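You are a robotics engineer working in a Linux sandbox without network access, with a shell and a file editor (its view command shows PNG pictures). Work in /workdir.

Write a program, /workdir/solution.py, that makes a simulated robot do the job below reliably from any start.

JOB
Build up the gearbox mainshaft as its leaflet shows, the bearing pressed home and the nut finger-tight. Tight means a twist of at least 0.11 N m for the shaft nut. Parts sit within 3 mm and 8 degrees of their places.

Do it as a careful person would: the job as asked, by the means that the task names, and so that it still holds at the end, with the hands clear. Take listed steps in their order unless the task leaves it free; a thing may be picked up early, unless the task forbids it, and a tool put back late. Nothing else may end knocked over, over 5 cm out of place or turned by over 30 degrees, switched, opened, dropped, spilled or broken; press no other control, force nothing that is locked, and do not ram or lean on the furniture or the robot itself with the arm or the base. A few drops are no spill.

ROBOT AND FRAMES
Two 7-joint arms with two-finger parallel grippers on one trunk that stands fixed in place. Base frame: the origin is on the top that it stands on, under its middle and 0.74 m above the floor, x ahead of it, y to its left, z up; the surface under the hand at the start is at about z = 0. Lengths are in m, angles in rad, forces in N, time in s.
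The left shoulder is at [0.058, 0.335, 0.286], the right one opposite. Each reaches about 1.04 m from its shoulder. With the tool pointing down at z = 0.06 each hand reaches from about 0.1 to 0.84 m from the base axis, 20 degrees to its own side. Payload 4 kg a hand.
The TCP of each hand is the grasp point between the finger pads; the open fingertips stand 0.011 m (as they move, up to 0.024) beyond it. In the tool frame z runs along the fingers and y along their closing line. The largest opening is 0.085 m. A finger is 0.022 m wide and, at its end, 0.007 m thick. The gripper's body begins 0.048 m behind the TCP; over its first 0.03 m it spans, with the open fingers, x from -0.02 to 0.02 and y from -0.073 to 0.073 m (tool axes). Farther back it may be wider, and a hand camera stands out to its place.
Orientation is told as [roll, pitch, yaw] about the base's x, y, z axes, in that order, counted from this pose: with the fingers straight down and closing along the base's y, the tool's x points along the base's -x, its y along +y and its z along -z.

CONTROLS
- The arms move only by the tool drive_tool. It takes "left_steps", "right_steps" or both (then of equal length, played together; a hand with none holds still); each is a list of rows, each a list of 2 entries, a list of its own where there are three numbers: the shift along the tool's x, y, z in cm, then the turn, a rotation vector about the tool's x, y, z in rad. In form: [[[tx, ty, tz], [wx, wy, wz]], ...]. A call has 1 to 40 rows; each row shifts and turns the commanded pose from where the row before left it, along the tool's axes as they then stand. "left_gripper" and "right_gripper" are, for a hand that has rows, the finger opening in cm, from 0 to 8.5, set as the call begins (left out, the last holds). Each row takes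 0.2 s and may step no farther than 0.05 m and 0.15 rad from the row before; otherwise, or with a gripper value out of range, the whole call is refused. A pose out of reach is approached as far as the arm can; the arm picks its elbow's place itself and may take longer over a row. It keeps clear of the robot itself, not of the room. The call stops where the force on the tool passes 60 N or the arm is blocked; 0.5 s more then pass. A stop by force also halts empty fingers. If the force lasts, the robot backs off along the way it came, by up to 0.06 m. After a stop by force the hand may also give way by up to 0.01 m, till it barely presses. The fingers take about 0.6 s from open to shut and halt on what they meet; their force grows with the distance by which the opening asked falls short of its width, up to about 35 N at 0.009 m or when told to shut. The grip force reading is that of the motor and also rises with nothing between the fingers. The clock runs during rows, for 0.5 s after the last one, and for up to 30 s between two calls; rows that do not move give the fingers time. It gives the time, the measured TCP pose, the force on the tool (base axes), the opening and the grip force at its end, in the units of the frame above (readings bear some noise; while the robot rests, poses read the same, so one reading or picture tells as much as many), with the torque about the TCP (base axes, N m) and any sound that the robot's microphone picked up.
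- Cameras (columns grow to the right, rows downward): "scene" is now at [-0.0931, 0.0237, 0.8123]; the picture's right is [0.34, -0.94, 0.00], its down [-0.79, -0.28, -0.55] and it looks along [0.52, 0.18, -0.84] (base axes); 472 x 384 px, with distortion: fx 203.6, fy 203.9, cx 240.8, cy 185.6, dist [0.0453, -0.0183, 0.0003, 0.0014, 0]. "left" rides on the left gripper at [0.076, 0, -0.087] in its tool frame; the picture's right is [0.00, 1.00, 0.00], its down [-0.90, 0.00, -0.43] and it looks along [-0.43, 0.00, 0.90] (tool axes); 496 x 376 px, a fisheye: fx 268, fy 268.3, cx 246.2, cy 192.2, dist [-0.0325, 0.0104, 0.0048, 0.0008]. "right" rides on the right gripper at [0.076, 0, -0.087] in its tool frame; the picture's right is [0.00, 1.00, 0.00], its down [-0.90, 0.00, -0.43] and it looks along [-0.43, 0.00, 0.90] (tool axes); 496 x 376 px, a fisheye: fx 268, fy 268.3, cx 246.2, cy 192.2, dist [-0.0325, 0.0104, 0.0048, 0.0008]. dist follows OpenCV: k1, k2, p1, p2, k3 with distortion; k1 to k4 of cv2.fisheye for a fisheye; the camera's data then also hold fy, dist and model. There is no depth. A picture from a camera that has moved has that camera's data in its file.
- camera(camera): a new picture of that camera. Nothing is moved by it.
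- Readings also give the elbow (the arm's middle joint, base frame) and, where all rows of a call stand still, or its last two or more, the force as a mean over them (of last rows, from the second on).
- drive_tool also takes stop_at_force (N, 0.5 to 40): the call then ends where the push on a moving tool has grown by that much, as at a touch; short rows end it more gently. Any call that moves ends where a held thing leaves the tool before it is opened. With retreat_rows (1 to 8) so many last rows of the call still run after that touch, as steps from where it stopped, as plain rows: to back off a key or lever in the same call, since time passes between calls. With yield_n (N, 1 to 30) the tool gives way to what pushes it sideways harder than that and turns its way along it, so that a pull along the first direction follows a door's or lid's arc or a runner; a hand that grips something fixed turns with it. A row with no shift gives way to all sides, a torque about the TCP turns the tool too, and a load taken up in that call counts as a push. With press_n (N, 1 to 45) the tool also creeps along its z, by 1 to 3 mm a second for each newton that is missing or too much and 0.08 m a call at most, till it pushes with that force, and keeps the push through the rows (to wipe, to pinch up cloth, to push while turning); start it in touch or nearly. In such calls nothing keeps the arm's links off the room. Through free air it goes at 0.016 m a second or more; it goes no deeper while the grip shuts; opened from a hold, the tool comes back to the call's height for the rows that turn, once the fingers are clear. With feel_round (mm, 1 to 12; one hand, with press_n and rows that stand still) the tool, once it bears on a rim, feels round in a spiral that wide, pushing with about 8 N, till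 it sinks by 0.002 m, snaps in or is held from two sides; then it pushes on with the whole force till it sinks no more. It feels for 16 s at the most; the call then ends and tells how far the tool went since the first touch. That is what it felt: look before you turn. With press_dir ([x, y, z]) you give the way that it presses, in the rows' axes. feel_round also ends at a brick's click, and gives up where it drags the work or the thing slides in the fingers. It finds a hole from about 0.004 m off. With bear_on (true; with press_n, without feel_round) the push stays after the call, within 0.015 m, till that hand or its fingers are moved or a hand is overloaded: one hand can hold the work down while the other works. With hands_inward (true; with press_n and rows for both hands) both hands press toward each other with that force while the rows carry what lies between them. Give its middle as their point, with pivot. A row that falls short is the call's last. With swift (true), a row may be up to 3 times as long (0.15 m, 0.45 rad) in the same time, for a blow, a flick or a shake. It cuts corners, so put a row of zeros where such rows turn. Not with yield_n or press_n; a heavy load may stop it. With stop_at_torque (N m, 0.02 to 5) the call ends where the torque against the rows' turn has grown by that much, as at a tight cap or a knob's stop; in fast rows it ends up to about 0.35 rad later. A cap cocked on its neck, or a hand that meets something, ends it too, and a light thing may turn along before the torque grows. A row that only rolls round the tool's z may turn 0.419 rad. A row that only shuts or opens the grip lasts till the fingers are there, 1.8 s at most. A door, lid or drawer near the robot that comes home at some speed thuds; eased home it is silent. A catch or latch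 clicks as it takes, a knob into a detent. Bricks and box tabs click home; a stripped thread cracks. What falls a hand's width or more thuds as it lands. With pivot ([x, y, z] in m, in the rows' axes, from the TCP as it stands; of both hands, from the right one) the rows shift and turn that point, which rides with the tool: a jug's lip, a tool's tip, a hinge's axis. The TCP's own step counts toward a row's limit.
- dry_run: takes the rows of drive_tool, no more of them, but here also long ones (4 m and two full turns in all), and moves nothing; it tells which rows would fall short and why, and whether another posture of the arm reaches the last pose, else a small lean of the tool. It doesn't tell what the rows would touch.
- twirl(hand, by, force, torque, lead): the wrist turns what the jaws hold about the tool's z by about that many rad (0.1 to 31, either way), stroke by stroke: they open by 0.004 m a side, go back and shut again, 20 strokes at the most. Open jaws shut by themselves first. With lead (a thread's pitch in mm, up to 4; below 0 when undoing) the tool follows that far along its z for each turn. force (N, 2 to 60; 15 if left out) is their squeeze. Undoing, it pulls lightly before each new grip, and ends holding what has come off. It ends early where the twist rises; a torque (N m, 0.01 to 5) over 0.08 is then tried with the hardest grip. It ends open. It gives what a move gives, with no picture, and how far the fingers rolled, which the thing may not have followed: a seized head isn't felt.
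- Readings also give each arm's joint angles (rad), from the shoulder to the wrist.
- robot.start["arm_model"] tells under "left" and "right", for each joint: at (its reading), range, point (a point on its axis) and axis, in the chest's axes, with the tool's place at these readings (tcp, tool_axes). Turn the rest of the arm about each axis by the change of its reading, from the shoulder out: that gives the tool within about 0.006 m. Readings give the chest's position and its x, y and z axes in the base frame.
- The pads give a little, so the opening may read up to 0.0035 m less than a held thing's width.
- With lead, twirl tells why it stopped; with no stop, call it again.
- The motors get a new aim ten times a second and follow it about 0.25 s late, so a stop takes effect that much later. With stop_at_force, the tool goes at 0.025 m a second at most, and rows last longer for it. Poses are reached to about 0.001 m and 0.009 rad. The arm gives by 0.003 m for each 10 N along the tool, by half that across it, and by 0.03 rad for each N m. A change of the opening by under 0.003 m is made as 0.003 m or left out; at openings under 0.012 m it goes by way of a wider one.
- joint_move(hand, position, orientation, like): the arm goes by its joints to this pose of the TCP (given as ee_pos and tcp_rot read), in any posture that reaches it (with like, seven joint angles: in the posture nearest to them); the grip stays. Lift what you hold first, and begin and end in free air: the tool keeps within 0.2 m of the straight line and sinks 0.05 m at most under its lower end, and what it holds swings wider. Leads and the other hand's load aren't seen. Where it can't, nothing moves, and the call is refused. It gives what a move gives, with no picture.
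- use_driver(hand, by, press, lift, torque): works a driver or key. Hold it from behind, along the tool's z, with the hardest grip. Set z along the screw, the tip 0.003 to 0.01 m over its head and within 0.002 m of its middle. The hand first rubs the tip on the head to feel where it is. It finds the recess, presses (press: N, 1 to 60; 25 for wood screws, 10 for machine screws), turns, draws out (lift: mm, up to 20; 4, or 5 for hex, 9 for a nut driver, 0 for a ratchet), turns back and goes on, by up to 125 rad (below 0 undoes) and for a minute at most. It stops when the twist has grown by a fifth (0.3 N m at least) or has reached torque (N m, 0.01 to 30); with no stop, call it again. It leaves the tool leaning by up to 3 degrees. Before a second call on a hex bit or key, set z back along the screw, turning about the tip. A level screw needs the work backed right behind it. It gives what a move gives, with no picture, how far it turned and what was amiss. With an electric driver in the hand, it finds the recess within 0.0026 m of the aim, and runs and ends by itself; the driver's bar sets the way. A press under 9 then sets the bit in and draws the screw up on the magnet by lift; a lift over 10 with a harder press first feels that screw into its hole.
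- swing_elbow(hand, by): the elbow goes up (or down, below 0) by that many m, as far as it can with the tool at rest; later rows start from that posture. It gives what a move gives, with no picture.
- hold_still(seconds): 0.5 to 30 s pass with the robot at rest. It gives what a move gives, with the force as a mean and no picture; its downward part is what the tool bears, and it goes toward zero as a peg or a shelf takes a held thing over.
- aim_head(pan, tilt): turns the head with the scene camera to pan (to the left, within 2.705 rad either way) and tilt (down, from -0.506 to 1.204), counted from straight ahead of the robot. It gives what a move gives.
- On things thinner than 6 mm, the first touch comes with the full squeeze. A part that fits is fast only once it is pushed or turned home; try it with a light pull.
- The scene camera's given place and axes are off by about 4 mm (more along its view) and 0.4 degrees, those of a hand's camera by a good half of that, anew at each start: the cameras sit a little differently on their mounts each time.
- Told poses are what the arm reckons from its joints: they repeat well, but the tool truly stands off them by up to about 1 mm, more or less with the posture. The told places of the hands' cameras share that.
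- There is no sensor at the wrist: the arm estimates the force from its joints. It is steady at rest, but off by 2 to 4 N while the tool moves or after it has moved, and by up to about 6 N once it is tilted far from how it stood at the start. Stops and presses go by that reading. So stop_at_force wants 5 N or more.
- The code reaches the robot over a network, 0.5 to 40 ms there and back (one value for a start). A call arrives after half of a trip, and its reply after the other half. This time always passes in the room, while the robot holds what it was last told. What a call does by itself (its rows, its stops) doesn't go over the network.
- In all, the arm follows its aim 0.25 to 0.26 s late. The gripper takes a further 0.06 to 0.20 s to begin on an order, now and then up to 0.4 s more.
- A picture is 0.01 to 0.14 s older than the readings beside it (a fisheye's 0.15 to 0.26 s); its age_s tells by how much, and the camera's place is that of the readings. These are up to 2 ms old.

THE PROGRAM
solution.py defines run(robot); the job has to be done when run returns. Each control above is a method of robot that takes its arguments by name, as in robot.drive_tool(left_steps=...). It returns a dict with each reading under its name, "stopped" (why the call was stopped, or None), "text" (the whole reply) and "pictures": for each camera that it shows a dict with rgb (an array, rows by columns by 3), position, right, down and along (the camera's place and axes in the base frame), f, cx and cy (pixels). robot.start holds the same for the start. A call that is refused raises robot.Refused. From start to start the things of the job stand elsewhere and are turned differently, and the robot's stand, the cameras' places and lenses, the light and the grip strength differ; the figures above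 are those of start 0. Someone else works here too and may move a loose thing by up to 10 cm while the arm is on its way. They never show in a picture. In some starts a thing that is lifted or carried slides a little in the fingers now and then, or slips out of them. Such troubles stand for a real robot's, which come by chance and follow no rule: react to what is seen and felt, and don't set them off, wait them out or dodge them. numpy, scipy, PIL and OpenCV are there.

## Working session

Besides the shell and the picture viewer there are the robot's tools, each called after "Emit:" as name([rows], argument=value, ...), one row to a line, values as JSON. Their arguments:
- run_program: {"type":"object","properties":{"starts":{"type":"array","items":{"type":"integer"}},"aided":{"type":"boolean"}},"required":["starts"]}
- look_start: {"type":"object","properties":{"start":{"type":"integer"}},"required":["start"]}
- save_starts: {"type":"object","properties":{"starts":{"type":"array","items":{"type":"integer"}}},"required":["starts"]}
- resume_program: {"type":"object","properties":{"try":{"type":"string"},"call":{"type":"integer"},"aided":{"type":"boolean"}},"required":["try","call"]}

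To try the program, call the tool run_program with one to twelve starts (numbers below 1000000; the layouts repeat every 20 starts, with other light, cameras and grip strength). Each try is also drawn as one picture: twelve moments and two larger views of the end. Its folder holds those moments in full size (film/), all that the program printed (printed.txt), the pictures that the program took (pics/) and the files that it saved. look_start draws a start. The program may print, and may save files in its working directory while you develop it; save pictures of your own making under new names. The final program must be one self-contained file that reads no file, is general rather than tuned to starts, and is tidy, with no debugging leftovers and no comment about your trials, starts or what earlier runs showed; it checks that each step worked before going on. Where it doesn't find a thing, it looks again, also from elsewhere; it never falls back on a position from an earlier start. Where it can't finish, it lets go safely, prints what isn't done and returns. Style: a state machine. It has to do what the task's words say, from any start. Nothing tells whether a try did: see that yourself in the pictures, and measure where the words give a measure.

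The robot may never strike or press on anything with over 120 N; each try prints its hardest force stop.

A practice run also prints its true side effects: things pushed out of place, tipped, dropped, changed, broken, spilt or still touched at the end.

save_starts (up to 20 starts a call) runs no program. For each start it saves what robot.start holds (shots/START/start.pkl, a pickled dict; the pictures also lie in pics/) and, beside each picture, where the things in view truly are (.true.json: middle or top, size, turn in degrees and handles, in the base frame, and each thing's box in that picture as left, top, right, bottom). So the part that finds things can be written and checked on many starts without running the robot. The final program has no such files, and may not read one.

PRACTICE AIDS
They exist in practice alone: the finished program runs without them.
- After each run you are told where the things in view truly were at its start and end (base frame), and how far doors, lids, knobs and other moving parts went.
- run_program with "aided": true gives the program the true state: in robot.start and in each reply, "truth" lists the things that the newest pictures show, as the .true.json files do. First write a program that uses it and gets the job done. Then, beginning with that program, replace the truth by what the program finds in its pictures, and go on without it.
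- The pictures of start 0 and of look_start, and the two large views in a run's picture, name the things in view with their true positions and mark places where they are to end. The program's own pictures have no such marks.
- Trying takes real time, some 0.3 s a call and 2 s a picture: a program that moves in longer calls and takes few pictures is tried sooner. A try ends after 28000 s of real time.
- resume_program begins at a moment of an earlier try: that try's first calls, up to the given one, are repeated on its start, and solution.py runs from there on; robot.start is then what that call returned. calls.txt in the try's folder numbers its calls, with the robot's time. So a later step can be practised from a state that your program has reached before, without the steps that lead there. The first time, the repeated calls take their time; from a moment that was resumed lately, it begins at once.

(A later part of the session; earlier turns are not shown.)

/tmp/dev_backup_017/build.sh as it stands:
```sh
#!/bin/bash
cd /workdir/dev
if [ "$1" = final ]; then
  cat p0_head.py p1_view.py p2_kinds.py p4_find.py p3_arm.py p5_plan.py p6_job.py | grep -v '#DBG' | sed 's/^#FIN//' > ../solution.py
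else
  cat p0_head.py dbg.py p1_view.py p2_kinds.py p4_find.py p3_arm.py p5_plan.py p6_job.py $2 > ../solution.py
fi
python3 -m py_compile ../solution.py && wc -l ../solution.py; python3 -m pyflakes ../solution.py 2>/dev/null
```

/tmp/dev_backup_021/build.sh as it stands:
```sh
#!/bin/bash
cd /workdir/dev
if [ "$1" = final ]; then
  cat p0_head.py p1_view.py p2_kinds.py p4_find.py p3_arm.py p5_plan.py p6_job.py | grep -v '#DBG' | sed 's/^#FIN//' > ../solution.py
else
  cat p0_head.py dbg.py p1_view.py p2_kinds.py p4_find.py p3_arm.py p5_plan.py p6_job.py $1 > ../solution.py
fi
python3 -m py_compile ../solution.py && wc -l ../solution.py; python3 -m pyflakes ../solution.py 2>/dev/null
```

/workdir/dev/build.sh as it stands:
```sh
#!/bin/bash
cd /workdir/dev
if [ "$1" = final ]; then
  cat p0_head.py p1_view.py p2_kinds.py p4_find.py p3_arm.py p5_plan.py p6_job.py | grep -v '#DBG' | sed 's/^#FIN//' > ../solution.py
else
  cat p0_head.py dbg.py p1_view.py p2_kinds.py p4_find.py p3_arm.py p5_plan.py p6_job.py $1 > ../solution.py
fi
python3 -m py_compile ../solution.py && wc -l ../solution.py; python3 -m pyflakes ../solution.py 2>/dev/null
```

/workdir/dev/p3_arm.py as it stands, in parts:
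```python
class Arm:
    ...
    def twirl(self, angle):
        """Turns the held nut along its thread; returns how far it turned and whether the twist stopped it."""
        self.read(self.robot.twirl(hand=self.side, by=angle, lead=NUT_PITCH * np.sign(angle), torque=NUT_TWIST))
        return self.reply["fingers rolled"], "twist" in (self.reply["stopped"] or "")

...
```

Emit:
run_program(starts=[160,162,163,165,166,167,179], aided=true)

```text
start 160: the program ran to its end; ended at 1125 s after 669 calls; force stops 0; side effects: none; picture: runs/025_start160/film.png
truly, at the start (base frame, m): thrust collar middle [0.46, 0.485, 0.022], turned -90.0 degrees; bronze bush middle [0.522, 0.426, 0.008], turned 58.0 degrees; large golden gear middle [0.368, 0.401, 0.019], turned -160.0 degrees; thrust collar middle [0.378, 0.475, 0.015], turned -94.0 degrees; double sliding gear middle [0.245, 0.312, 0.029], turned 92.0 degrees; thrust collar middle [0.445, 0.163, 0.015], turned -79.0 degrees; bronze bush middle [0.377, -0.068, 0.008], turned 41.0 degrees; black gear middle [0.381, 0.065, 0.019], turned -11.0 degrees; small splined gear middle [0.454, 0.229, 0.019], turned -95.0 degrees; thrust collar middle [0.459, 0.014, 0.022], turned -94.0 degrees; seal sleeve middle [0.217, 0.224, 0.017], turned 89.0 degrees; ball bearing middle [0.25, 0.151, 0.018], turned -57.0 degrees; shaft nut middle [0.274, 0.221, 0.018], turned 153.0 degrees; burnt armature middle [0.44, -0.104, 0.06], turned -90.0 degrees; spark plug middle [0.487, 0.592, 0.048], turned -90.0 degrees; new armature middle [0.44, -0.176, 0.06], turned -90.0 degrees
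truly, at the end (base frame, m): large golden gear middle [0.365, 0.25, 0.071], turned -174.0 degrees; thrust collar middle [0.365, 0.25, 0.082], turned -99.0 degrees; double sliding gear middle [0.365, 0.25, 0.102], turned 150.0 degrees; black gear middle [0.365, 0.25, 0.132], turned -13.0 degrees; small splined gear middle [0.365, 0.25, 0.147], turned -88.0 degrees; thrust collar middle [0.365, 0.25, 0.157], turned -166.0 degrees; seal sleeve middle [0.365, 0.25, 0.178], turned -45.0 degrees; ball bearing middle [0.365, 0.25, 0.167], turned -173.0 degrees; shaft nut middle [0.365, 0.25, 0.188], turned 60.0 degrees; starter case middle [0.355, -0.335, 0.071], turned -90.0 degrees; new armature middle [0.44, -0.176, 0.06], turned -90.0 degrees; starter motor leaflet middle [0.659, -0.335, 0.133], turned -90.0 degrees; cam carrier middle [0.355, 0.69, 0.009], turned -90.0 degrees; burnt armature middle [0.44, -0.104, 0.06], turned -90.0 degrees; brush plate middle [0.295, -0.205, 0.006], turned -90.0 degrees; cam carrier middle [0.355, 0.638, 0.009], turned -90.0 degrees
bronze bush: the grip is not as wide as the part
bronze bush: has been moved
double sliding gear: something else lies there
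bronze bush: slipped out of the fingers
ball bearing: slipped out of the fingers
seal sleeve: something else lies there
The mainshaft is built up.

start 162: the program ran to its end; ended at 958 s after 547 calls; force stops 0; side effects: none; picture: runs/025_start162/film.png
truly, at the start (base frame, m): thrust collar middle [0.385, 0.229, 0.015], turned -98.0 degrees; bronze bush middle [0.511, -0.203, 0.008], turned -94.0 degrees; large golden gear middle [0.354, 0.137, 0.019], turned -69.0 degrees; thrust collar middle [0.46, 0.173, 0.022], turned -90.0 degrees; double sliding gear middle [0.287, -0.192, 0.029], turned 77.0 degrees; thrust collar middle [0.361, -0.222, 0.015], turned -69.0 degrees; bronze bush middle [0.47, -0.07, 0.02], turned 97.0 degrees; black gear middle [0.384, -0.125, 0.019], turned -128.0 degrees; small splined gear middle [0.52, 0.115, 0.007], turned -9.0 degrees; thrust collar middle [0.46, -0.235, 0.022], turned -90.0 degrees; seal sleeve middle [0.268, 0.149, 0.017], turned -53.0 degrees; ball bearing middle [0.11, 0.052, 0.006], turned 126.0 degrees; shaft nut middle [0.484, 0.046, 0.018], turned -50.0 degrees; burnt armature middle [0.44, -0.354, 0.06], turned -90.0 degrees; spark plug middle [0.487, 0.342, 0.048], turned -90.0 degrees; gearbox mainshaft middle [0.365, 0.0, 0.104], turned -90.0 degrees
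truly, at the end (base frame, m): large golden gear middle [0.367, 0.001, 0.071], turned -65.0 degrees; double sliding gear middle [0.367, 0.001, 0.102], turned -31.0 degrees; black gear middle [0.367, 0.001, 0.132], turned -180.0 degrees; small splined gear middle [0.366, 0.001, 0.147], turned 149.0 degrees; seal sleeve middle [0.367, 0.001, 0.178], turned -68.0 degrees; ball bearing middle [0.367, 0.001, 0.167], turned 96.0 degrees; shaft nut middle [0.367, 0.001, 0.188], turned 59.0 degrees; starter case middle [0.355, -0.585, 0.071], turned -90.0 degrees; new armature middle [0.44, -0.426, 0.06], turned -90.0 degrees; brush plate middle [0.295, -0.455, 0.006], turned -90.0 degrees; cam carrier middle [0.355, 0.44, 0.009], turned -90.0 degrees; blue inlet camshaft middle [0.452, 0.785, 0.034], turned -90.0 degrees; burnt armature middle [0.44, -0.354, 0.06], turned -90.0 degrees; end cover middle [0.295, -0.36, 0.014], turned -90.0 degrees; cam carrier middle [0.355, 0.388, 0.009], turned -90.0 degrees; carrier nut middle [0.24, 0.38, 0.006], turned -90.0 degrees
thrust collar: slipped out of the fingers
The mainshaft is built up.

start 163: the program ran to its end; ended at 880 s after 502 calls; force stops 0; side effects: none; picture: runs/025_start163/film.png
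truly, at the start (base frame, m): thrust collar middle [0.358, 0.244, 0.015], turned -104.0 degrees; bronze bush middle [0.291, -0.085, 0.02], turned 156.0 degrees; large golden gear middle [0.194, 0.139, 0.019], turned -151.0 degrees; thrust collar middle [0.41, 0.223, 0.022], turned -90.0 degrees; double sliding gear middle [0.278, 0.34, 0.02], turned 5.0 degrees; thrust collar middle [0.358, -0.163, 0.015], turned -93.0 degrees; bronze bush middle [0.373, -0.054, 0.02], turned -53.0 degrees; black gear middle [0.143, -0.046, 0.014], turned -88.0 degrees; small splined gear middle [0.293, 0.185, 0.019], turned 47.0 degrees; thrust collar middle [0.41, -0.185, 0.022], turned -90.0 degrees; seal sleeve middle [0.297, -0.163, 0.017], turned -133.0 degrees; ball bearing middle [0.217, 0.261, 0.018], turned -148.0 degrees; shaft nut middle [0.313, -0.294, 0.006], turned 170.0 degrees; mainshaft leaflet middle [0.571, -0.001, 0.133], turned -90.0 degrees; gearbox mainshaft middle [0.315, 0.05, 0.104], turned -90.0 degrees; burnt armature middle [0.39, -0.304, 0.06], turned -90.0 degrees
truly, at the end (base frame, m): large golden gear middle [0.315, 0.049, 0.071], turned 133.0 degrees; double sliding gear middle [0.315, 0.05, 0.102], turned 149.0 degrees; bronze bush middle [0.315, 0.051, 0.132], turned -101.0 degrees; black gear middle [0.315, 0.051, 0.132], turned 103.0 degrees; small splined gear middle [0.315, 0.051, 0.147], turned -30.0 degrees; thrust collar middle [0.315, 0.05, 0.157], turned -60.0 degrees; seal sleeve middle [0.314, 0.05, 0.178], turned -119.0 degrees; ball bearing middle [0.315, 0.05, 0.167], turned 167.0 degrees; shaft nut middle [0.315, 0.05, 0.188], turned 0.0 degrees; starter case middle [0.305, -0.535, 0.071], turned -90.0 degrees; new armature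 middle [0.39, -0.376, 0.06], turned -90.0 degrees; blue inlet camshaft middle [0.402, 0.835, 0.034], turned -90.0 degrees; brush plate middle [0.245, -0.405, 0.006], turned -90.0 degrees; cam carrier middle [0.305, 0.49, 0.009], turned -90.0 degrees; burnt armature middle [0.39, -0.304, 0.06], turned -90.0 degrees; starter motor leaflet middle [0.609, -0.535, 0.133], turned -90.0 degrees
large golden gear: something else lies there
small splined gear: has been moved
The mainshaft is built up.

start 165: the program ran to its end; ended at 1036 s after 642 calls; force stops 0; side effects: none; picture: runs/025_start165/film.png
truly, at the start (base frame, m): thrust collar middle [0.262, 0.487, 0.015], turned -112.0 degrees; bronze bush middle [0.343, 0.193, 0.02], turned 116.0 degrees; large golden gear middle [0.139, 0.516, 0.019], turned -94.0 degrees; thrust collar middle [0.36, 0.473, 0.022], turned -90.0 degrees; double sliding gear middle [0.31, 0.594, 0.022], turned 3.0 degrees; thrust collar middle [0.36, 0.127, 0.022], turned -90.0 degrees; bronze bush middle [0.156, 0.051, 0.02], turned -14.0 degrees; black gear middle [0.232, 0.123, 0.019], turned 71.0 degrees; small splined gear middle [0.223, 0.411, 0.019], turned 77.0 degrees; thrust collar middle [0.315, 0.067, 0.015], turned -84.0 degrees; seal sleeve middle [0.493, 0.009, 0.005], turned -159.0 degrees; ball bearing middle [0.373, 0.379, 0.018], turned -130.0 degrees; shaft nut middle [0.153, 0.372, 0.018], turned -27.0 degrees; spark plug middle [0.387, 0.642, 0.048], turned -90.0 degrees; burnt armature middle [0.34, -0.054, 0.06], turned -90.0 degrees; dowel pin middle [0.387, 0.68, 0.021], turned -90.0 degrees
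truly, at the end (base frame, m): large golden gear middle [0.265, 0.301, 0.071], turned 63.0 degrees; thrust collar middle [0.264, 0.301, 0.157], turned 165.0 degrees; double sliding gear middle [0.265, 0.301, 0.102], turned 31.0 degrees; black gear middle [0.265, 0.302, 0.132], turned 136.0 degrees; small splined gear middle [0.265, 0.301, 0.147], turned 150.0 degrees; thrust collar middle [0.265, 0.301, 0.082], turned -112.0 degrees; seal sleeve middle [0.264, 0.301, 0.178], turned -84.0 degrees; ball bearing middle [0.264, 0.301, 0.167], turned -113.0 degrees; shaft nut middle [0.264, 0.301, 0.188], turned -60.0 degrees; starter motor leaflet middle [0.559, -0.285, 0.133], turned -90.0 degrees; new armature middle [0.34, -0.126, 0.06], turned -90.0 degrees; starter case middle [0.255, -0.285, 0.071], turned -90.0 degrees; burnt armature middle [0.34, -0.054, 0.06], turned -90.0 degrees; cam carrier middle [0.255, 0.74, 0.009], turned -90.0 degrees; cam carrier middle [0.255, 0.688, 0.009], turned -90.0 degrees; armature stand middle [0.34, -0.09, 0.015], turned -90.0 degrees
bronze bush: something else lies there
large golden gear: is not as it was seen
large golden gear: has been moved
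double sliding gear: something else lies there
bronze bush: something else lies there
The mainshaft is built up.

start 166: the program ran to its end; ended at 1233 s after 715 calls; force stops 0; side effects: none; picture: runs/025_start166/film.png
truly, at the start (base frame, m): thrust collar middle [0.35, 0.409, 0.015], turned -83.0 degrees; bronze bush middle [0.332, 0.508, 0.008], turned 6.0 degrees; large golden gear middle [0.328, 0.338, 0.019], turned 159.0 degrees; thrust collar middle [0.41, 0.373, 0.022], turned -90.0 degrees; double sliding gear middle [0.387, 0.085, 0.029], turned -91.0 degrees; thrust collar middle [0.356, 0.004, 0.015], turned -54.0 degrees; bronze bush middle [0.469, 0.06, 0.008], turned -156.0 degrees; black gear middle [0.149, 0.153, 0.015], turned 153.0 degrees; small splined gear middle [0.151, 0.022, 0.014], turned 30.0 degrees; thrust collar middle [0.41, -0.035, 0.022], turned -90.0 degrees; seal sleeve middle [0.475, 0.347, 0.005], turned -50.0 degrees; ball bearing middle [0.189, 0.289, 0.018], turned -149.0 degrees; shaft nut middle [0.252, 0.022, 0.018], turned -83.0 degrees; spark plug middle [0.437, 0.542, 0.048], turned -90.0 degrees; dowel pin middle [0.437, 0.58, 0.021], turned -90.0 degrees; carrier nut middle [0.36, 0.53, 0.006], turned -90.0 degrees
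truly, at the end (base frame, m): large golden gear middle [0.315, 0.2, 0.071], turned 159.0 degrees; thrust collar middle [0.315, 0.2, 0.082], turned -90.0 degrees; double sliding gear middle [0.315, 0.2, 0.102], turned -30.0 degrees; black gear middle [0.316, 0.199, 0.132], turned -119.0 degrees; small splined gear middle [0.315, 0.2, 0.147], turned 31.0 degrees; thrust collar middle [0.316, 0.2, 0.157], turned 15.0 degrees; seal sleeve middle [0.315, 0.2, 0.178], turned -64.0 degrees; ball bearing middle [0.315, 0.2, 0.167], turned -134.0 degrees; shaft nut middle [0.315, 0.2, 0.188], turned -120.0 degrees; starter case middle [0.305, -0.385, 0.071], turned -90.0 degrees; starter motor leaflet middle [0.609, -0.385, 0.133], turned -90.0 degrees; new armature middle [0.39, -0.226, 0.06], turned -90.0 degrees; cam carrier middle [0.305, 0.64, 0.009], turned -90.0 degrees; blue inlet camshaft middle [0.402, 0.985, 0.034], turned -90.0 degrees; burnt armature middle [0.39, -0.154, 0.06], turned -90.0 degrees; cam carrier middle [0.305, 0.588, 0.009], turned -90.0 degrees
shaft nut: does not come tight
shaft nut: is not on the shaft
The mainshaft is built up.

start 167: the program ran to its end; ended at 894 s after 504 calls; force stops 0; side effects: none; picture: runs/025_start167/film.png
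truly, at the start (base frame, m): thrust collar middle [0.341, 0.234, 0.015], turned -116.0 degrees; bronze bush middle [0.147, 0.108, 0.013], turned -91.0 degrees; large golden gear middle [0.14, 0.174, 0.014], turned -129.0 degrees; thrust collar middle [0.308, 0.175, 0.015], turned -69.0 degrees; double sliding gear middle [0.33, -0.082, 0.029], turned -180.0 degrees; thrust collar middle [0.412, -0.068, 0.015], turned -92.0 degrees; bronze bush middle [0.482, -0.218, 0.008], turned 54.0 degrees; black gear middle [0.341, -0.17, 0.019], turned -96.0 degrees; small splined gear middle [0.222, -0.18, 0.019], turned 43.0 degrees; thrust collar middle [0.41, -0.185, 0.022], turned -90.0 degrees; seal sleeve middle [0.228, -0.114, 0.017], turned 118.0 degrees; ball bearing middle [0.21, -0.038, 0.018], turned -7.0 degrees; shaft nut middle [0.328, -0.28, 0.006], turned 80.0 degrees; mainshaft leaflet middle [0.606, 0.117, 0.133], turned -86.0 degrees; burnt armature middle [0.39, -0.304, 0.06], turned -90.0 degrees; new armature middle [0.39, -0.376, 0.06], turned -90.0 degrees
truly, at the end (base frame, m): large golden gear middle [0.316, 0.05, 0.071], turned -102.0 degrees; double sliding gear middle [0.315, 0.05, 0.102], turned -91.0 degrees; black gear middle [0.315, 0.051, 0.132], turned -90.0 degrees; small splined gear middle [0.315, 0.05, 0.147], turned -30.0 degrees; thrust collar middle [0.315, 0.05, 0.157], turned -90.0 degrees; seal sleeve middle [0.315, 0.05, 0.178], turned 118.0 degrees; ball bearing middle [0.315, 0.05, 0.167], turned 8.0 degrees; shaft nut middle [0.315, 0.05, 0.188], turned 140.0 degrees; starter case middle [0.305, -0.535, 0.071], turned -90.0 degrees; new armature middle [0.39, -0.376, 0.06], turned -90.0 degrees; brush plate middle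 [0.245, -0.405, 0.006], turned -90.0 degrees; blue inlet camshaft middle [0.402, 0.835, 0.034], turned -90.0 degrees; cam carrier middle [0.305, 0.49, 0.009], turned -90.0 degrees; burnt armature middle [0.39, -0.304, 0.06], turned -90.0 degrees; starter motor leaflet middle [0.609, -0.535, 0.133], turned -90.0 degrees; cam carrier middle [0.305, 0.438, 0.009], turned -90.0 degrees
thrust collar: has been moved
bronze bush: something else lies there
The mainshaft is built up.

start 179: the program ran to its end; ended at 893 s after 525 calls; force stops 0; side effects: none; picture: runs/025_start179/film.png
truly, at the start (base frame, m): thrust collar middle [0.31, 0.22, 0.015], turned -75.0 degrees; bronze bush middle [0.13, 0.129, 0.008], turned -112.0 degrees; large golden gear middle [0.437, 0.01, 0.019], turned -151.0 degrees; thrust collar middle [0.341, 0.144, 0.015], turned -115.0 degrees; double sliding gear middle [0.313, -0.07, 0.029], turned 43.0 degrees; thrust collar middle [0.399, -0.074, 0.015], turned -79.0 degrees; bronze bush middle [0.397, -0.245, 0.008], turned -114.0 degrees; black gear middle [0.176, -0.186, 0.019], turned -123.0 degrees; small splined gear middle [0.211, 0.137, 0.019], turned 14.0 degrees; thrust collar middle [0.374, -0.177, 0.015], turned -101.0 degrees; seal sleeve middle [0.213, -0.014, 0.017], turned 5.0 degrees; ball bearing middle [0.363, 0.366, 0.013], turned -47.0 degrees; shaft nut middle [0.307, -0.174, 0.018], turned -34.0 degrees; burnt armature middle [0.39, -0.304, 0.06], turned -90.0 degrees; new armature middle [0.39, -0.376, 0.06], turned -90.0 degrees; mainshaft leaflet middle [0.612, 0.014, 0.133], turned -92.0 degrees
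truly, at the end (base frame, m): large golden gear middle [0.315, 0.051, 0.071], turned 132.0 degrees; double sliding gear middle [0.315, 0.05, 0.102], turned 151.0 degrees; black gear middle [0.316, 0.05, 0.132], turned 16.0 degrees; small splined gear middle [0.315, 0.05, 0.147], turned 89.0 degrees; seal sleeve middle [0.315, 0.051, 0.178], turned 17.0 degrees; ball bearing middle [0.315, 0.05, 0.167], turned 42.0 degrees; shaft nut middle [0.315, 0.05, 0.188], turned -60.0 degrees; starter case middle [0.305, -0.535, 0.071], turned -90.0 degrees; new armature middle [0.39, -0.376, 0.06], turned -90.0 degrees; cam carrier middle [0.305, 0.49, 0.009], turned -90.0 degrees; brush plate middle [0.245, -0.405, 0.006], turned -90.0 degrees; burnt armature middle [0.39, -0.304, 0.06], turned -90.0 degrees; cam carrier middle [0.305, 0.438, 0.009], turned -90.0 degrees; starter motor leaflet middle [0.609, -0.535, 0.133], turned -90.0 degrees; dowel pin middle [0.437, 0.468, 0.021], turned -90.0 degrees; cylinder head leaflet middle [0.608, 0.63, 0.133], turned -90.0 degrees
thrust collar: slipped out of the fingers
The mainshaft is built up.
```

```bash
cd /workdir/runs; for s in 166 167; do echo == $s; awk '/^\[12 shaft nut\] take/,0' 025_start$s/debug.txt | cut -c1-200 | head -64; done
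```

```text
== 166
[12 shaft nut] take t=599 real=466 pic=76 mem=334
     closed 0.022 off [0.219 0.809 0.343] hold [ 0.7  0.  17.4] 0.002
[12 shaft nut] aim t=608 real=470 pic=76 mem=334
     tip [0.2 1.4 0. ] 0.4
     hand 0.48 change [ 0.1  0.  -0.1] [ 0.5 -0.4] true-new [-0.4  0.1  0.7] tilt 1
[12 shaft nut] thread t=612 real=474 pic=78 mem=334
     foot at 193.9 of 192.0 nudge [0. 0. 0.] 0.0
[12 shaft nut] tighten t=616 real=478 pic=78 mem=334
     twirl 3.665 10.1 [-0.9  0.8] the grip shut on nothing (0.012, -158.0)
     SLID [ 0.7 -0.9 23.6  0.5] -> [-154.    87.7  202.     0. ] at [0.315 0.201 0.22 ] gap 0.0
     twirl 3.351 9.1 [0.1 0.4] the grip shut on nothing (0.012, -158.0)
     SLID [-154.    87.7  202.     0. ] -> [  44.  -171.2  202.5   -0.3] at [0.316 0.201 0.22 ] gap 0.0
     twirl 0.0 9.1 [0.1 0.9] the jaws are shut, and hold nothing (0.012, -158.0)
     twirl 0.0 9.1 [0.1 0.6] the jaws are shut, and hold nothing (0.012, -158.0)
     twirl 0.0 9.1 [0.1 0.6] the jaws are shut, and hold nothing (0.012, -158.0)
     twirl 0.0 9.1 [-0.1  0.6] the jaws are shut, and hold nothing (0.012, -158.0)
     twirl 0.0 9.1 [-0.6  1.8] the jaws are shut, and hold nothing (0.012, -158.0)
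     SLID [  44.  -171.2  202.5   -0.3] -> [  44.4 -168.7  203.6   -0.5] at [0.315 0.202 0.22 ] gap 0.0
     twirl 0.0 9.1 [-0.1  0.6] the jaws are shut, and hold nothing (0.012, -158.0)
     SLID [  44.4 -168.7  203.6   -0.5] -> [  44.4 -171.6  201.2   -0.3] at [0.315 0.202 0.22 ] gap 0.0
     twirl 0.0 9.2 [-1.1  0.1] the jaws are shut, and hold nothing (0.012, -158.0)
     twirl 0.0 9.1 [-1.5  1. ] the jaws are shut, and hold nothing (0.012, -158.0)
     twirl 0.0 8.9 [-0.7  0.4] the jaws are shut, and hold nothing (0.012, -158.0)
     twirl 0.0 9.0 [-1.3  0.6] the jaws are shut, and hold nothing (0.012, -158.0)
     SLID [  44.4 -171.6  201.2   -0.3] -> [  45.2 -168.7  203.3   -0.5] at [0.314 0.202 0.22 ] gap 0.0
     twirl 0.0 9.0 [-1.3  0.7] the jaws are shut, and hold nothing (0.012, -158.0)
     twirl 0.0 9.0 [-1.4  0.8] the jaws are shut, and hold nothing (0.012, -158.0)
     twirl 0.0 9.2 [-2.1  1. ] the jaws are shut, and hold nothing (0.012, -158.0)
     twirl 0.0 9.2 [-1.8  0.8] the jaws are shut, and hold nothing (0.012, -158.0)
     twirl 0.0 9.2 [-2.3  1.4] the jaws are shut, and hold nothing (0.012, -158.0)
     twirl 0.0 9.2 [-1.9  1. ] the jaws are shut, and hold nothing (0.012, -158.0)
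     twirl 0.0 9.2 [-2.2  1.5] the jaws are shut, and hold nothing (0.012, -158.0)
     twirl 0.0 9.2 [-2.1  1.3] the jaws are shut, and hold nothing (0.012, -158.0)
     twirl 0.0 9.1 [-3.1  0.7] the jaws are shut, and hold nothing (0.012, -158.0)
     twirl 0.0 8.9 [-2.1  0.6] the jaws are shut, and hold nothing (0.012, -158.0)
     twirl 0.0 9.1 [-2.9  1.2] the jaws are shut, and hold nothing (0.012, -158.0)
     SLID [  45.2 -168.7  203.3   -0.5] -> [  46.  -166.6  204.    -0.7] at [0.313 0.202 0.22 ] gap 0.0
     twirl 0.0 9.1 [-2.8  1. ] the jaws are shut, and hold nothing (0.012, -158.0)
     SLID [  46.  -166.6  204.    -0.7] -> [  45.4 -168.2  202.6   -0.2] at [0.312 0.202 0.22 ] gap 0.0
     twirl 0.0 9.0 [-3.6  1.6] the jaws are shut, and hold nothing (0.012, -158.0)
     twirl 0.0 8.9 [-2.6  1.4] the jaws are shut, and hold nothing (0.012, -158.0)
     twirl 0.0 8.9 [-2.6  1.2] the jaws are shut, and hold nothing (0.012, -158.0)
     twirl 0.0 9.2 [-3.4  2.3] the jaws are shut, and hold nothing (0.012, -158.0)
     SLID [  45.4 -168.2  202.6   -0.2] -> [  45.7 -166.   203.9   -0.7] at [0.312 0.203 0.22 ] gap 0.0
     twirl 0.0 8.9 [-2.8  1.4] the jaws are shut, and hold nothing (0.012, -158.0)
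     twirl 0.0 9.2 [-3.   2.1] the jaws are shut, and hold nothing (0.012, -158.0)
     twirl 0.0 8.9 [-3.5  2.6] the jaws are shut, and hold nothing (0.012, -158.0)
     twirl 0.0 8.9 [-3.1  2. ] the jaws are shut, and hold nothing (0.012, -158.0)
     twirl 0.0 9.0 [-3.   2.4] the jaws are shut, and hold nothing (0.012, -158.0)
     twirl 0.0 9.0 [-3.6  1.8] the jaws are shut, and hold nothing (0.012, -158.0)
     twirl 0.0 9.0 [-3.5  1.8] the jaws are shut, and hold nothing (0.012, -158.0)
     twirl 0.0 9.0 [-3.5  1.8] the jaws are shut, and hold nothing (0.012, -158.0)
     twirl 0.0 9.0 [-3.7  2.3] the jaws are shut, and hold nothing (0.012, -158.0)
     twirl 0.0 9.0 [-4.3  1.6] the jaws are shut, and hold nothing (0.012, -158.0)
     twirl 0.0 9.0 [-3.8  1.6] the jaws are shut, and hold nothing (0.012, -158.0)
     twirl 0.0 9.0 [-4.4  1.2] the jaws are shut, and hold nothing (0.012, -158.0)
     twirl 0.0 9.1 [-3.7  1.4] the jaws are shut, and hold nothing (0.012, -158.0)
     twirl 0.0 9.1 [-3.4  1.4] the jaws are shut, and hold nothing (0.012, -158.0)
     twirl 0.0 9.1 [-3.7  1.8] the jaws are shut, and hold nothing (0.012, -158.0)
     twirl 0.0 9.0 [-3.   1.9] the jaws are shut, and hold nothing (0.012, -158.0)
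     twirl 0.0 9.1 [-3.9  1.8] the jaws are shut, and hold nothing (0.012, -158.0)
     twirl 0.0 8.8 [-3.2  1.7] the jaws are shut, and hold nothing (0.012, -158.0)
     twirl 0.0 9.0 [-3.3  2.5] the jaws are shut, and hold nothing (0.012, -158.0)
     twirl 0.0 9.0 [-3.1  2.2] the jaws are shut, and hold nothing (0.012, -158.0)
== 167
[12 shaft nut] take t=648 real=504 pic=85 mem=348
     closed 0.022 off [-0.241 -0.262  0.362] hold [-0.1  0.  17.4] 0.005
[12 shaft nut] aim t=656 real=508 pic=85 mem=348
     tip [-0.9 -0.4  0. ] 0.45
     hand 0.41 change [ 1.4 -0.   4.6] [-0.3  0. ] true-new [-2.  -0.9 -5.2] tilt 0
[12 shaft nut] thread t=663 real=515 pic=87 mem=348
     foot at 190.4 of 192.0 nudge [0. 0. 0.] 0.0
[12 shaft nut] tighten t=667 real=518 pic=87 mem=348
     twirl 9.006 11.0 [ 0.4 -0.1]  (0.19, 145.0)
     twirl 9.006 5.8 [0.9 0.2]  (0.188, -11.0)
     twirl 9.006 3.8 [1. 1.]  (0.186, -166.0)
     twirl 9.006 1.0 [0.9 0.1]  (0.184, 38.0)
     SLID [-1.7  0.8 21.9 -0.3] -> [-0.6 -1.1 21.1 -0.2] at [0.314 0.049 0.211] gap 0.034
     twirl 3.875 -0.9 [1.3 0.1] the twist at the wrist rose to the torque asked fo (0.183, 140.0)
     twirl 0.017 -0.2 [1.1 0.7] the twist at the wrist rose to the torque asked fo (0.183, 140.0)
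[12 shaft nut] check t=885 real=811 pic=87 mem=348
     seat 0.51@-1 0.31@+4 TRUE foot 0.183 OK [0.315, 0.05, 0.188] 0
[12 shaft nut] next_step t=889 real=813 pic=88 mem=348
[13 shaft nut] finish t=889 real=813 pic=88 mem=348
```

```bash
cd /workdir/runs; for d in 018* 019* 023* 024* 025*; do [ -f $d/debug.txt ] && awk -v d=$d '/^\[12 shaft nut\] aim/{s=""} /^\[12 shaft nut\] aim/,0{ if($1=="tip") s=s" tip"$2$3$4; if($1=="hand"){i=index($0,"true-new"); s=s" "substr($0,i+8,20)}; if($1=="foot") s=s" foot "$3; if($1=="twirl"){i=index($0,"(0."); s=s" |"sprintf("%.1f",$2)" "substr($0,i)}; if($0~/\] check/ && s!=""){print d,s; s=""} }' $d/debug.txt | cut -c1-250; done; grep -n "twirl" 025_start167/calls.txt | head -8; grep -n "twirl" 025_start166/calls.txt | head -1
```

```text
018_start65  tip[-0.7-1.7-0.  [-0.5 -0.2 -0.3] ti foot 192.3 |14.1 (0.189, -150.0) |15.5 (0.185, 40.0) |7.8 (0.183, -60.0) |0.0 (0.183, -60.0)
018_start66  tip[1.30.90.  [-0.   0.1  0.5] ti foot 192.3 |16.2 (0.188, 90.0) |15.7 (0.184, -91.0) |5.6 (0.183, -61.0) |0.0 (0.183, -61.0)
018_start67  tip[0.0980.420.056]  [-0.  -0.4 -0.7] ti foot 190.9 |15.4 (0.188, 141.0) |12.6 (0.185, 141.0) |9.7 (0.183, -59.0) |0.0 (0.183, -59.0)
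018_start68  tip[-0.9-0.10.  [ 0.2 -1.3 -0.5] ti foot 192.0 |17.5 (0.188, -40.0) |15.7 (0.184, 140.0) |4.3 (0.183, -121.0) |0.0 (0.183, -121.0)
019_start80  tip[0.5-1.1  [-1.   0.3  1.2] ti foot 193.2 |14.7 (0.188, 0.0) |13.8 (0.185, -71.0) |8.7 (0.183, 120.0) |0.0 (0.183, 120.0)
019_start83  tip[-0.9-0.0.  [-1.2  0.1 -5.9] ti foot 189.6 |15.4 (0.189, 140.0) |15.7 (0.185, -41.0) |8.8 (0.183, 140.0) |0.0 (0.183, 141.0)
019_start89  tip[0.70.90.  [ 0.9  0.6 -1. ] ti foot 190.7 |14.5 (0.188, 130.0) |15.9 (0.185, -60.0) |6.9 (0.183, -120.0) |0.0 (0.183, -120.0)
019_start94  tip[1.50.30.  [-0.   1.   0.2] ti foot 192.6 |16.4 (0.188, 140.0) |15.7 (0.184, -40.0) |5.6 (0.183, 0.0) |0.0 (0.183, 0.0)
019_start96  tip[-0.91.0.  [ 0.5  0.7 -1.1] ti foot 191.3 |14.7 (0.188, 180.0) |15.7 (0.185, -1.0) |7.2 (0.183, -60.0) |0.0 (0.183, -60.0)
023_start130  tip[-0.0470.5130.001]  [0.4 0.9 0.3] tilt  foot 191.8 |9.0 (0.19, 144.0) |9.0 (0.188, -12.0) |9.0 (0.185, -167.0) |9.0 (0.183, 37.0) |1.3 (0.183, -61.0) |0.0 (0.183, -60.0)
023_start131  tip[-1.6-0.10.  [ 0.1 -0.9 -0.7] ti foot 191.4 |9.0 (0.19, -96.0) |9.0 (0.188, 108.0) |9.0 (0.185, -48.0) |9.0 (0.183, 157.0) |1.6 (0.183, 61.0) |0.0 (0.183, 61.0)
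024_start141  tip[0.860.585  [ 0.2  0.7 -0.6] ti foot 191.7 |9.0 (0.19, 144.0) |9.0 (0.188, -11.0) |9.0 (0.185, -168.0) |9.0 (0.183, 37.0) |1.6 (0.183, -60.0) |0.0 (0.183, -60.0)
024_start144  tip[0.7450.4330.  [ 0.  -0.1 -0.1] ti foot 192.0 |9.0 (0.19, -96.0) |9.0 (0.188, 109.0) |9.0 (0.185, -47.0) |9.0 (0.183, 157.0) |1.5 (0.183, 60.0) |0.0 (0.183, 60.0)
024_start152  tip[0.5140.693  [-0.5  0.3  0.6] ti foot 192.1 |9.0 (0.19, -155.0) |9.0 (0.188, 49.0) |9.0 (0.185, -107.0) |9.0 (0.183, 98.0) |1.3 (0.183, -1.0) |0.0 (0.183, -1.0)
024_start153  tip[0.8980.2420.004]  [-0.3 -0.5  0.2] ti foot 192.6 |9.0 (0.19, 144.0) |9.0 (0.188, -11.0) |9.0 (0.185, -167.0) |9.0 (0.183, 37.0) |1.6 (0.183, -60.0) |0.0 (0.183, -60.0)
024_start155  tip[-1.71.40.  [ 0.3  0.1 -1.1] ti foot 191.3 |9.0 (0.19, -95.0) |9.0 (0.188, 109.0) |9.0 (0.185, -47.0) |9.0 (0.183, 158.0) |1.3 (0.183, 61.0) |0.0 (0.183, 60.0)
024_start157  tip[-1.3-0.50.  [ 0.3 -0.1 -0.1] ti foot 191.9 |9.0 (0.19, -36.0) |9.0 (0.188, 169.0) |9.0 (0.185, 12.0) |9.0 (0.183, -144.0) |1.5 (0.183, 121.0) |0.0 (0.183, 121.0)
024_start158  tip[-0.810.4390.002]  [-1.4 -1.1  0.6] ti foot 196.6 foot 194.8 foot 196.8 foot 196.9 foot 196.6 foot 192.9 |9.0 (0.19, 84.0) |9.0 (0.188, -71.0) |9.0 (0.185, 133.0) |9.0 (0.183, -22.0) |1.1 (0.183, -120.0) |0.0 (0.183, -120.0)
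025_start160  tip[-0.0450.740.003]  [ 0.  -0.1 -1. ] ti foot 191.3 |9.0 (0.19, -96.0) |9.0 (0.188, 108.0) |9.0 (0.185, -48.0) |9.0 (0.183, 156.0) |1.3 (0.183, 60.0) |0.0 (0.183, 60.0)
025_start162  tip[-1.1-0.4-0.  [0.5 0.3 0.3] tilt  foot 192.2 |9.0 (0.19, -96.0) |9.0 (0.188, 108.0) |9.0 (0.185, -48.0) |9.0 (0.183, 156.0) |1.3 (0.183, 59.0) |0.0 (0.183, 59.0)
025_start163  tip[-1.10.5-0.  [-2.3 -0.1 -5. ] ti foot 191.0 |9.0 (0.19, -35.0) |9.0 (0.188, 169.0) |9.0 (0.186, 14.0) |9.0 (0.184, -142.0) |3.4 (0.183, 0.0) |0.0 (0.183, 0.0)
025_start165  tip[-1.70.3-0.  [ 1.  -0.1 -0.8] ti foot 191.4 |9.0 (0.19, 144.0) |9.0 (0.188, -12.0) |9.0 (0.185, -168.0) |9.0 (0.183, 36.0) |1.6 (0.183, -60.0) |0.0 (0.183, -60.0)
025_start166  tip[0.21.40.  [-0.4  0.1  0.7] ti foot 193.9 |3.7 (0.012, -158.0) |3.4 (0.012, -158.0) |0.0 (0.012, -158.0) |0.0 (0.012, -158.0) |0.0 (0.012, -158.0) |0.0 (0.012, -158.0) |0.0 (0.012, -158.0) |0.0 (0.012, -158.0) |0.0 (0.012, -158.0) |0
025_start166  tip[-0.5620.1720.001]  [ 0.1  0.7 -0.6] ti foot 191.5 |9.0 (0.19, 84.0) |9.0 (0.188, -71.0) |9.0 (0.185, 133.0) |9.0 (0.183, -23.0) |1.6 (0.183, -120.0) |0.0 (0.183, -120.0)
025_start167  tip[-0.9-0.40.  [-2.  -0.9 -5.2] ti foot 190.4 |9.0 (0.19, 145.0) |9.0 (0.188, -11.0) |9.0 (0.186, -166.0) |9.0 (0.184, 38.0) |3.9 (0.183, 140.0) |0.0 (0.183, 140.0)
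025_start179  tip[-1.-0.30.  [ 0.8 -0.2 -1. ] ti foot 191.3 |9.0 (0.19, 144.0) |9.0 (0.188, -12.0) |9.0 (0.185, -168.0) |9.0 (0.183, 36.0) |1.3 (0.183, -60.0) |0.0 (0.183, -60.0)
488:488 704.5 s twirl
490:490 750.3 s twirl
492:492 796.7 s twirl
494:494 842.4 s twirl
496:496 871.6 s twirl
498:498 883.5 s twirl
485:485 639.7 s twirl
```

```bash
cd /workdir/dev; sed -n '478,487p' ../runs/025_start166/calls.txt; cat > t_feel.py <<'EOF'
def run(robot):
    start=robot.start
    side='left'
    def show(tag,r):
        t=[t for t in r.get('truth',[]) if t['name'] in('shaft nut','gearbox mainshaft')]
        print(tag,np.round(r[side+'_ee_pos'],4),r[side+'_contact_force'],r[side+'_finger_gap'],r['stopped'],[(u['centre'],u['tilt']) for u in t]); print('   ',r['text'][:420].replace('\n',' | '))
    show('start',start)
    still=[[[0,0,0],[0,0,0]]]*5
    show('feel',robot.drive_tool(left_steps=still,press_n=8,feel_round=3))
    show('cam',robot.camera(camera='left'))
    show('feel again',robot.drive_tool(left_steps=still,press_n=8,feel_round=3))
    show('cam',robot.camera(camera='left'))
    show('twirl',robot.twirl(hand='left',by=9,lead=1.5,torque=0.25))
    show('cam',robot.camera(camera='left'))
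EOF
./build.sh t_feel.py
```

```text
478 611.3 s drive_tool
479 611.3 s camera
480 612.5 s drive_tool
481 612.5 s camera
482 613.8 s drive_tool
483 614.9 s drive_tool
484 616.2 s drive_tool
485 639.7 s twirl
486 640.6 s drive_tool
487 691.6 s twirl
1430 ../solution.py
```

Emit:
resume_program(try="025_start166", call=484, aided=true)

```text
start 166: the program crashed; ended at 622 s after 2 calls; force stops 0; side effects: ms nut is still touched; picture: runs/026_start166/film.png
truly, at the start (base frame, m): thrust collar middle [0.35, 0.409, 0.015], turned -83.0 degrees; bronze bush middle [0.332, 0.508, 0.008], turned 6.0 degrees; large golden gear middle [0.328, 0.338, 0.019], turned 159.0 degrees; thrust collar middle [0.41, 0.373, 0.022], turned -90.0 degrees; double sliding gear middle [0.387, 0.085, 0.029], turned -91.0 degrees; thrust collar middle [0.356, 0.004, 0.015], turned -54.0 degrees; bronze bush middle [0.469, 0.06, 0.008], turned -156.0 degrees; black gear middle [0.149, 0.153, 0.015], turned 153.0 degrees; small splined gear middle [0.151, 0.022, 0.014], turned 30.0 degrees; thrust collar middle [0.41, -0.035, 0.022], turned -90.0 degrees; seal sleeve middle [0.475, 0.347, 0.005], turned -50.0 degrees; ball bearing middle [0.189, 0.289, 0.018], turned -149.0 degrees; shaft nut middle [0.252, 0.022, 0.018], turned -83.0 degrees; spark plug middle [0.437, 0.542, 0.048], turned -90.0 degrees; dowel pin middle [0.437, 0.58, 0.021], turned -90.0 degrees; carrier nut middle [0.36, 0.53, 0.006], turned -90.0 degrees
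truly, at the end (base frame, m): large golden gear middle [0.315, 0.201, 0.071], turned 159.0 degrees; thrust collar middle [0.314, 0.2, 0.082], turned -90.0 degrees; double sliding gear middle [0.314, 0.2, 0.102], turned -30.0 degrees; black gear middle [0.316, 0.2, 0.132], turned -119.0 degrees; small splined gear middle [0.315, 0.2, 0.147], turned 31.0 degrees; thrust collar middle [0.315, 0.201, 0.157], turned 15.0 degrees; seal sleeve middle [0.315, 0.2, 0.178], turned -64.0 degrees; ball bearing middle [0.315, 0.2, 0.167], turned -134.0 degrees; shaft nut middle [0.315, 0.2, 0.198], turned -59.0 degrees; gearbox mainshaft middle [0.315, 0.2, 0.104], turned -90.0 degrees; mainshaft leaflet middle [0.618, 0.217, 0.133], turned -89.0 degrees; starter case middle [0.305, -0.385, 0.071], turned -90.0 degrees; starter motor leaflet middle [0.609, -0.385, 0.133], turned -90.0 degrees; new armature middle [0.39, -0.226, 0.06], turned -90.0 degrees; carrier nut middle [0.305, 0.53, 0.006], turned -90.0 degrees; burnt armature middle [0.39, -0.154, 0.06], turned -90.0 degrees
start [0.315 0.201 0.222] [-2.5, -2.5, 0.7] 0.022 stopped in row 3 (left hand): the force on the tool changed by as much as was asked; the commanded pose now lies on the row's line, as far along as the tool got [([0.315, 0.201, 0.199], 0), ([0.315, 0.2, 0.104], 0)]
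    t: 616.2 | left_ee_pos: [0.3148, 0.2009, 0.2223] | left_tcp_rot: [0.003, 0.012, 2.094] | left_contact_force: [-2.5, -2.5, 0.7] | left_torque: [0.01, -0.24, -0.06] | left_finger_gap: 0.022 | left_grasp_force: 36.6 | left_joint angles: [-0.157, 0.086, -0.649, 2.089, 0.051, 0.976, 0.529] | left_elbow: [0.0911, 0.342, 0.7051] | right_ee_pos: [0.3794, -0.4301, 0.3795] | right_tcp_rot: [-0.002, -0.005, 2.842] | right_contact_force: [2.5, -0.5, 
feel [0.315 0.2   0.221] [-1.0, 6.0, -0.1] 0.022 stopped in row 5 (left hand): it sank and bears again, or is held from two sides; the commanded pose is now the measured one [([0.315, 0.2, 0.198], 1), ([0.315, 0.2, 0.104], 0)]
    t: 622.5 | left_ee_pos: [0.3145, 0.1997, 0.2209] | left_tcp_rot: [-0.019, 0.0, 2.103] | left_contact_force: [-1.0, 6.0, -0.1] | left_mean force: [-1.95, -1.52, 8.2] | left_torque: [0.15, -0.56, -0.13] | left_finger_gap: 0.022 | left_grasp_force: 36.1 | left_joint angles: [-0.127, 0.087, -0.651, 2.094, 0.082, 0.97, 0.469] | left_elbow: [0.091, 0.3411, 0.705] | right_ee_pos: [0.3794, -0.4301, 0.3794] | right_tcp_rot: [-0.002, -0.005, 2.842]
Traceback (most recent call last):
  File "solution.py", line 1426, in run
    show('cam',robot.camera(camera='left'))
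    ~~~~^^^^^^^^^^^^^^^^^^^^^^^^^^^^^^^^^^^
  File "solution.py", line 1422, in show
    print(tag,np.round(r[side+'_ee_pos'],4),r[side+'_contact_force'],r[side+'_finger_gap'],r['stopped'],[(u['centre'],u['tilt']) for u in t]); print('   ',r['text'][:420].replace('\n',' | '))
                       ~^^^^^^^^^^^^^^^^
KeyError: 'left_ee_pos'
```

```bash
cd /workdir/dev; cat > t_feel.py <<'EOF'
def run(robot):
    side='left'
    def show(tag,r):
        t=[t for t in r.get('truth',[]) if t['name'] in('shaft nut','gearbox mainshaft')]
        print(tag,np.round(r[side+'_ee_pos'],4),r[side+'_tcp_rot'],r[side+'_contact_force'],r[side+'_finger_gap'],r['stopped'],[(u['centre'],u['tilt']) for u in t],r['text'][-260:].replace('\n',' | '))
    still=[[[0,0,0],[0,0,0]]]*3
    show('feel',robot.drive_tool(left_steps=still,press_n=8,feel_round=3))
    show('feel again',robot.drive_tool(left_steps=still,press_n=8,feel_round=3))
    show('twirl',robot.twirl(hand='left',by=9,lead=1.5,torque=0.25))
EOF
./build.sh t_feel.py
```

```text
1425 ../solution.py
```

Emit:
resume_program(try="025_start166", call=484, aided=true)

```text
start 166: the program ran to its end; ended at 683 s after 3 calls; force stops 0; side effects: none; picture: runs/027_start166/film.png
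truly, at the start (base frame, m): thrust collar middle [0.35, 0.409, 0.015], turned -83.0 degrees; bronze bush middle [0.332, 0.508, 0.008], turned 6.0 degrees; large golden gear middle [0.328, 0.338, 0.019], turned 159.0 degrees; thrust collar middle [0.41, 0.373, 0.022], turned -90.0 degrees; double sliding gear middle [0.387, 0.085, 0.029], turned -91.0 degrees; thrust collar middle [0.356, 0.004, 0.015], turned -54.0 degrees; bronze bush middle [0.469, 0.06, 0.008], turned -156.0 degrees; black gear middle [0.149, 0.153, 0.015], turned 153.0 degrees; small splined gear middle [0.151, 0.022, 0.014], turned 30.0 degrees; thrust collar middle [0.41, -0.035, 0.022], turned -90.0 degrees; seal sleeve middle [0.475, 0.347, 0.005], turned -50.0 degrees; ball bearing middle [0.189, 0.289, 0.018], turned -149.0 degrees; shaft nut middle [0.252, 0.022, 0.018], turned -83.0 degrees; spark plug middle [0.437, 0.542, 0.048], turned -90.0 degrees; dowel pin middle [0.437, 0.58, 0.021], turned -90.0 degrees; carrier nut middle [0.36, 0.53, 0.006], turned -90.0 degrees
truly, at the end (base frame, m): large golden gear middle [0.315, 0.201, 0.071], turned 159.0 degrees; thrust collar middle [0.314, 0.2, 0.082], turned -90.0 degrees; double sliding gear middle [0.314, 0.2, 0.102], turned -30.0 degrees; black gear middle [0.315, 0.2, 0.132], turned -119.0 degrees; small splined gear middle [0.315, 0.2, 0.147], turned 31.0 degrees; thrust collar middle [0.315, 0.201, 0.157], turned 15.0 degrees; seal sleeve middle [0.315, 0.2, 0.178], turned -64.0 degrees; ball bearing middle [0.315, 0.2, 0.167], turned -134.0 degrees; shaft nut middle [0.315, 0.2, 0.195], turned 145.0 degrees; gearbox mainshaft middle [0.315, 0.2, 0.104], turned -90.0 degrees; mainshaft leaflet middle [0.618, 0.217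, 0.133], turned -89.0 degrees; starter case middle [0.305, -0.385, 0.071], turned -90.0 degrees; starter motor leaflet middle [0.609, -0.385, 0.133], turned -90.0 degrees; new armature middle [0.39, -0.226, 0.06], turned -90.0 degrees; carrier nut middle [0.305, 0.53, 0.006], turned -90.0 degrees; burnt armature middle [0.39, -0.154, 0.06], turned -90.0 degrees
feel [0.315 0.2   0.221] [-0.019, 0.0, 2.103] [-1.0, 6.0, -0.1] 0.022 stopped in row 3 (left hand): it sank and bears again, or is held from two sides; the commanded pose is now the measured one [([0.315, 0.2, 0.198], 1), ([0.315, 0.2, 0.104], 0)] 3] | chest position: [0.0, 0.0002, 0.2857] | chest axes: [[1.0, 0.0, 0.0], [0.0, 1.0, 0.0], [0.0, 0.0, 1.0]] | head pan, tilt: [0.351, 1.051] | stopped in row 3 (left hand): it sank and bears again, or is held from two sides; the commanded pose is now the measured one
feel again [0.314 0.201 0.22 ] [-0.014, 0.014, 2.103] [0.0, 1.2, 8.8] 0.022 None [([0.315, 0.2, 0.197], 0), ([0.315, 0.2, 0.104], 0)] a turn about the tool's z of: [2.618, -3.491] | the left tool went since the first touch: [-0.0005, 0.001, -0.0005] | chest position: [0.0, 0.0002, 0.2857] | chest axes: [[1.0, 0.0, 0.0001], [0.0, 1.0, 0.0001], [-0.0001, -0.0001, 1.0]] | head pan, tilt: [0.351, 1.051]
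twirl [0.315 0.2   0.217] [-0.005, 0.016, 2.531] [-1.5, -1.0, 0.7] 0.034 None [([0.315, 0.2, 0.195], 0), ([0.315, 0.2, 0.104], 0)] les: [-0.152, 0.051, 0.168, 1.576, -0.009, 1.522, 0.017] | right_elbow: [0.0811, -0.339, 0.7061] | chest position: [0.0, 0.0002, 0.2857] | chest axes: [[1.0, 0.0, 0.0], [0.0, 1.0, 0.0], [0.0, 0.0, 1.0]] | head pan, tilt: [0.351, 1.051] | fingers rolled: 9.006 | strokes: 5
```

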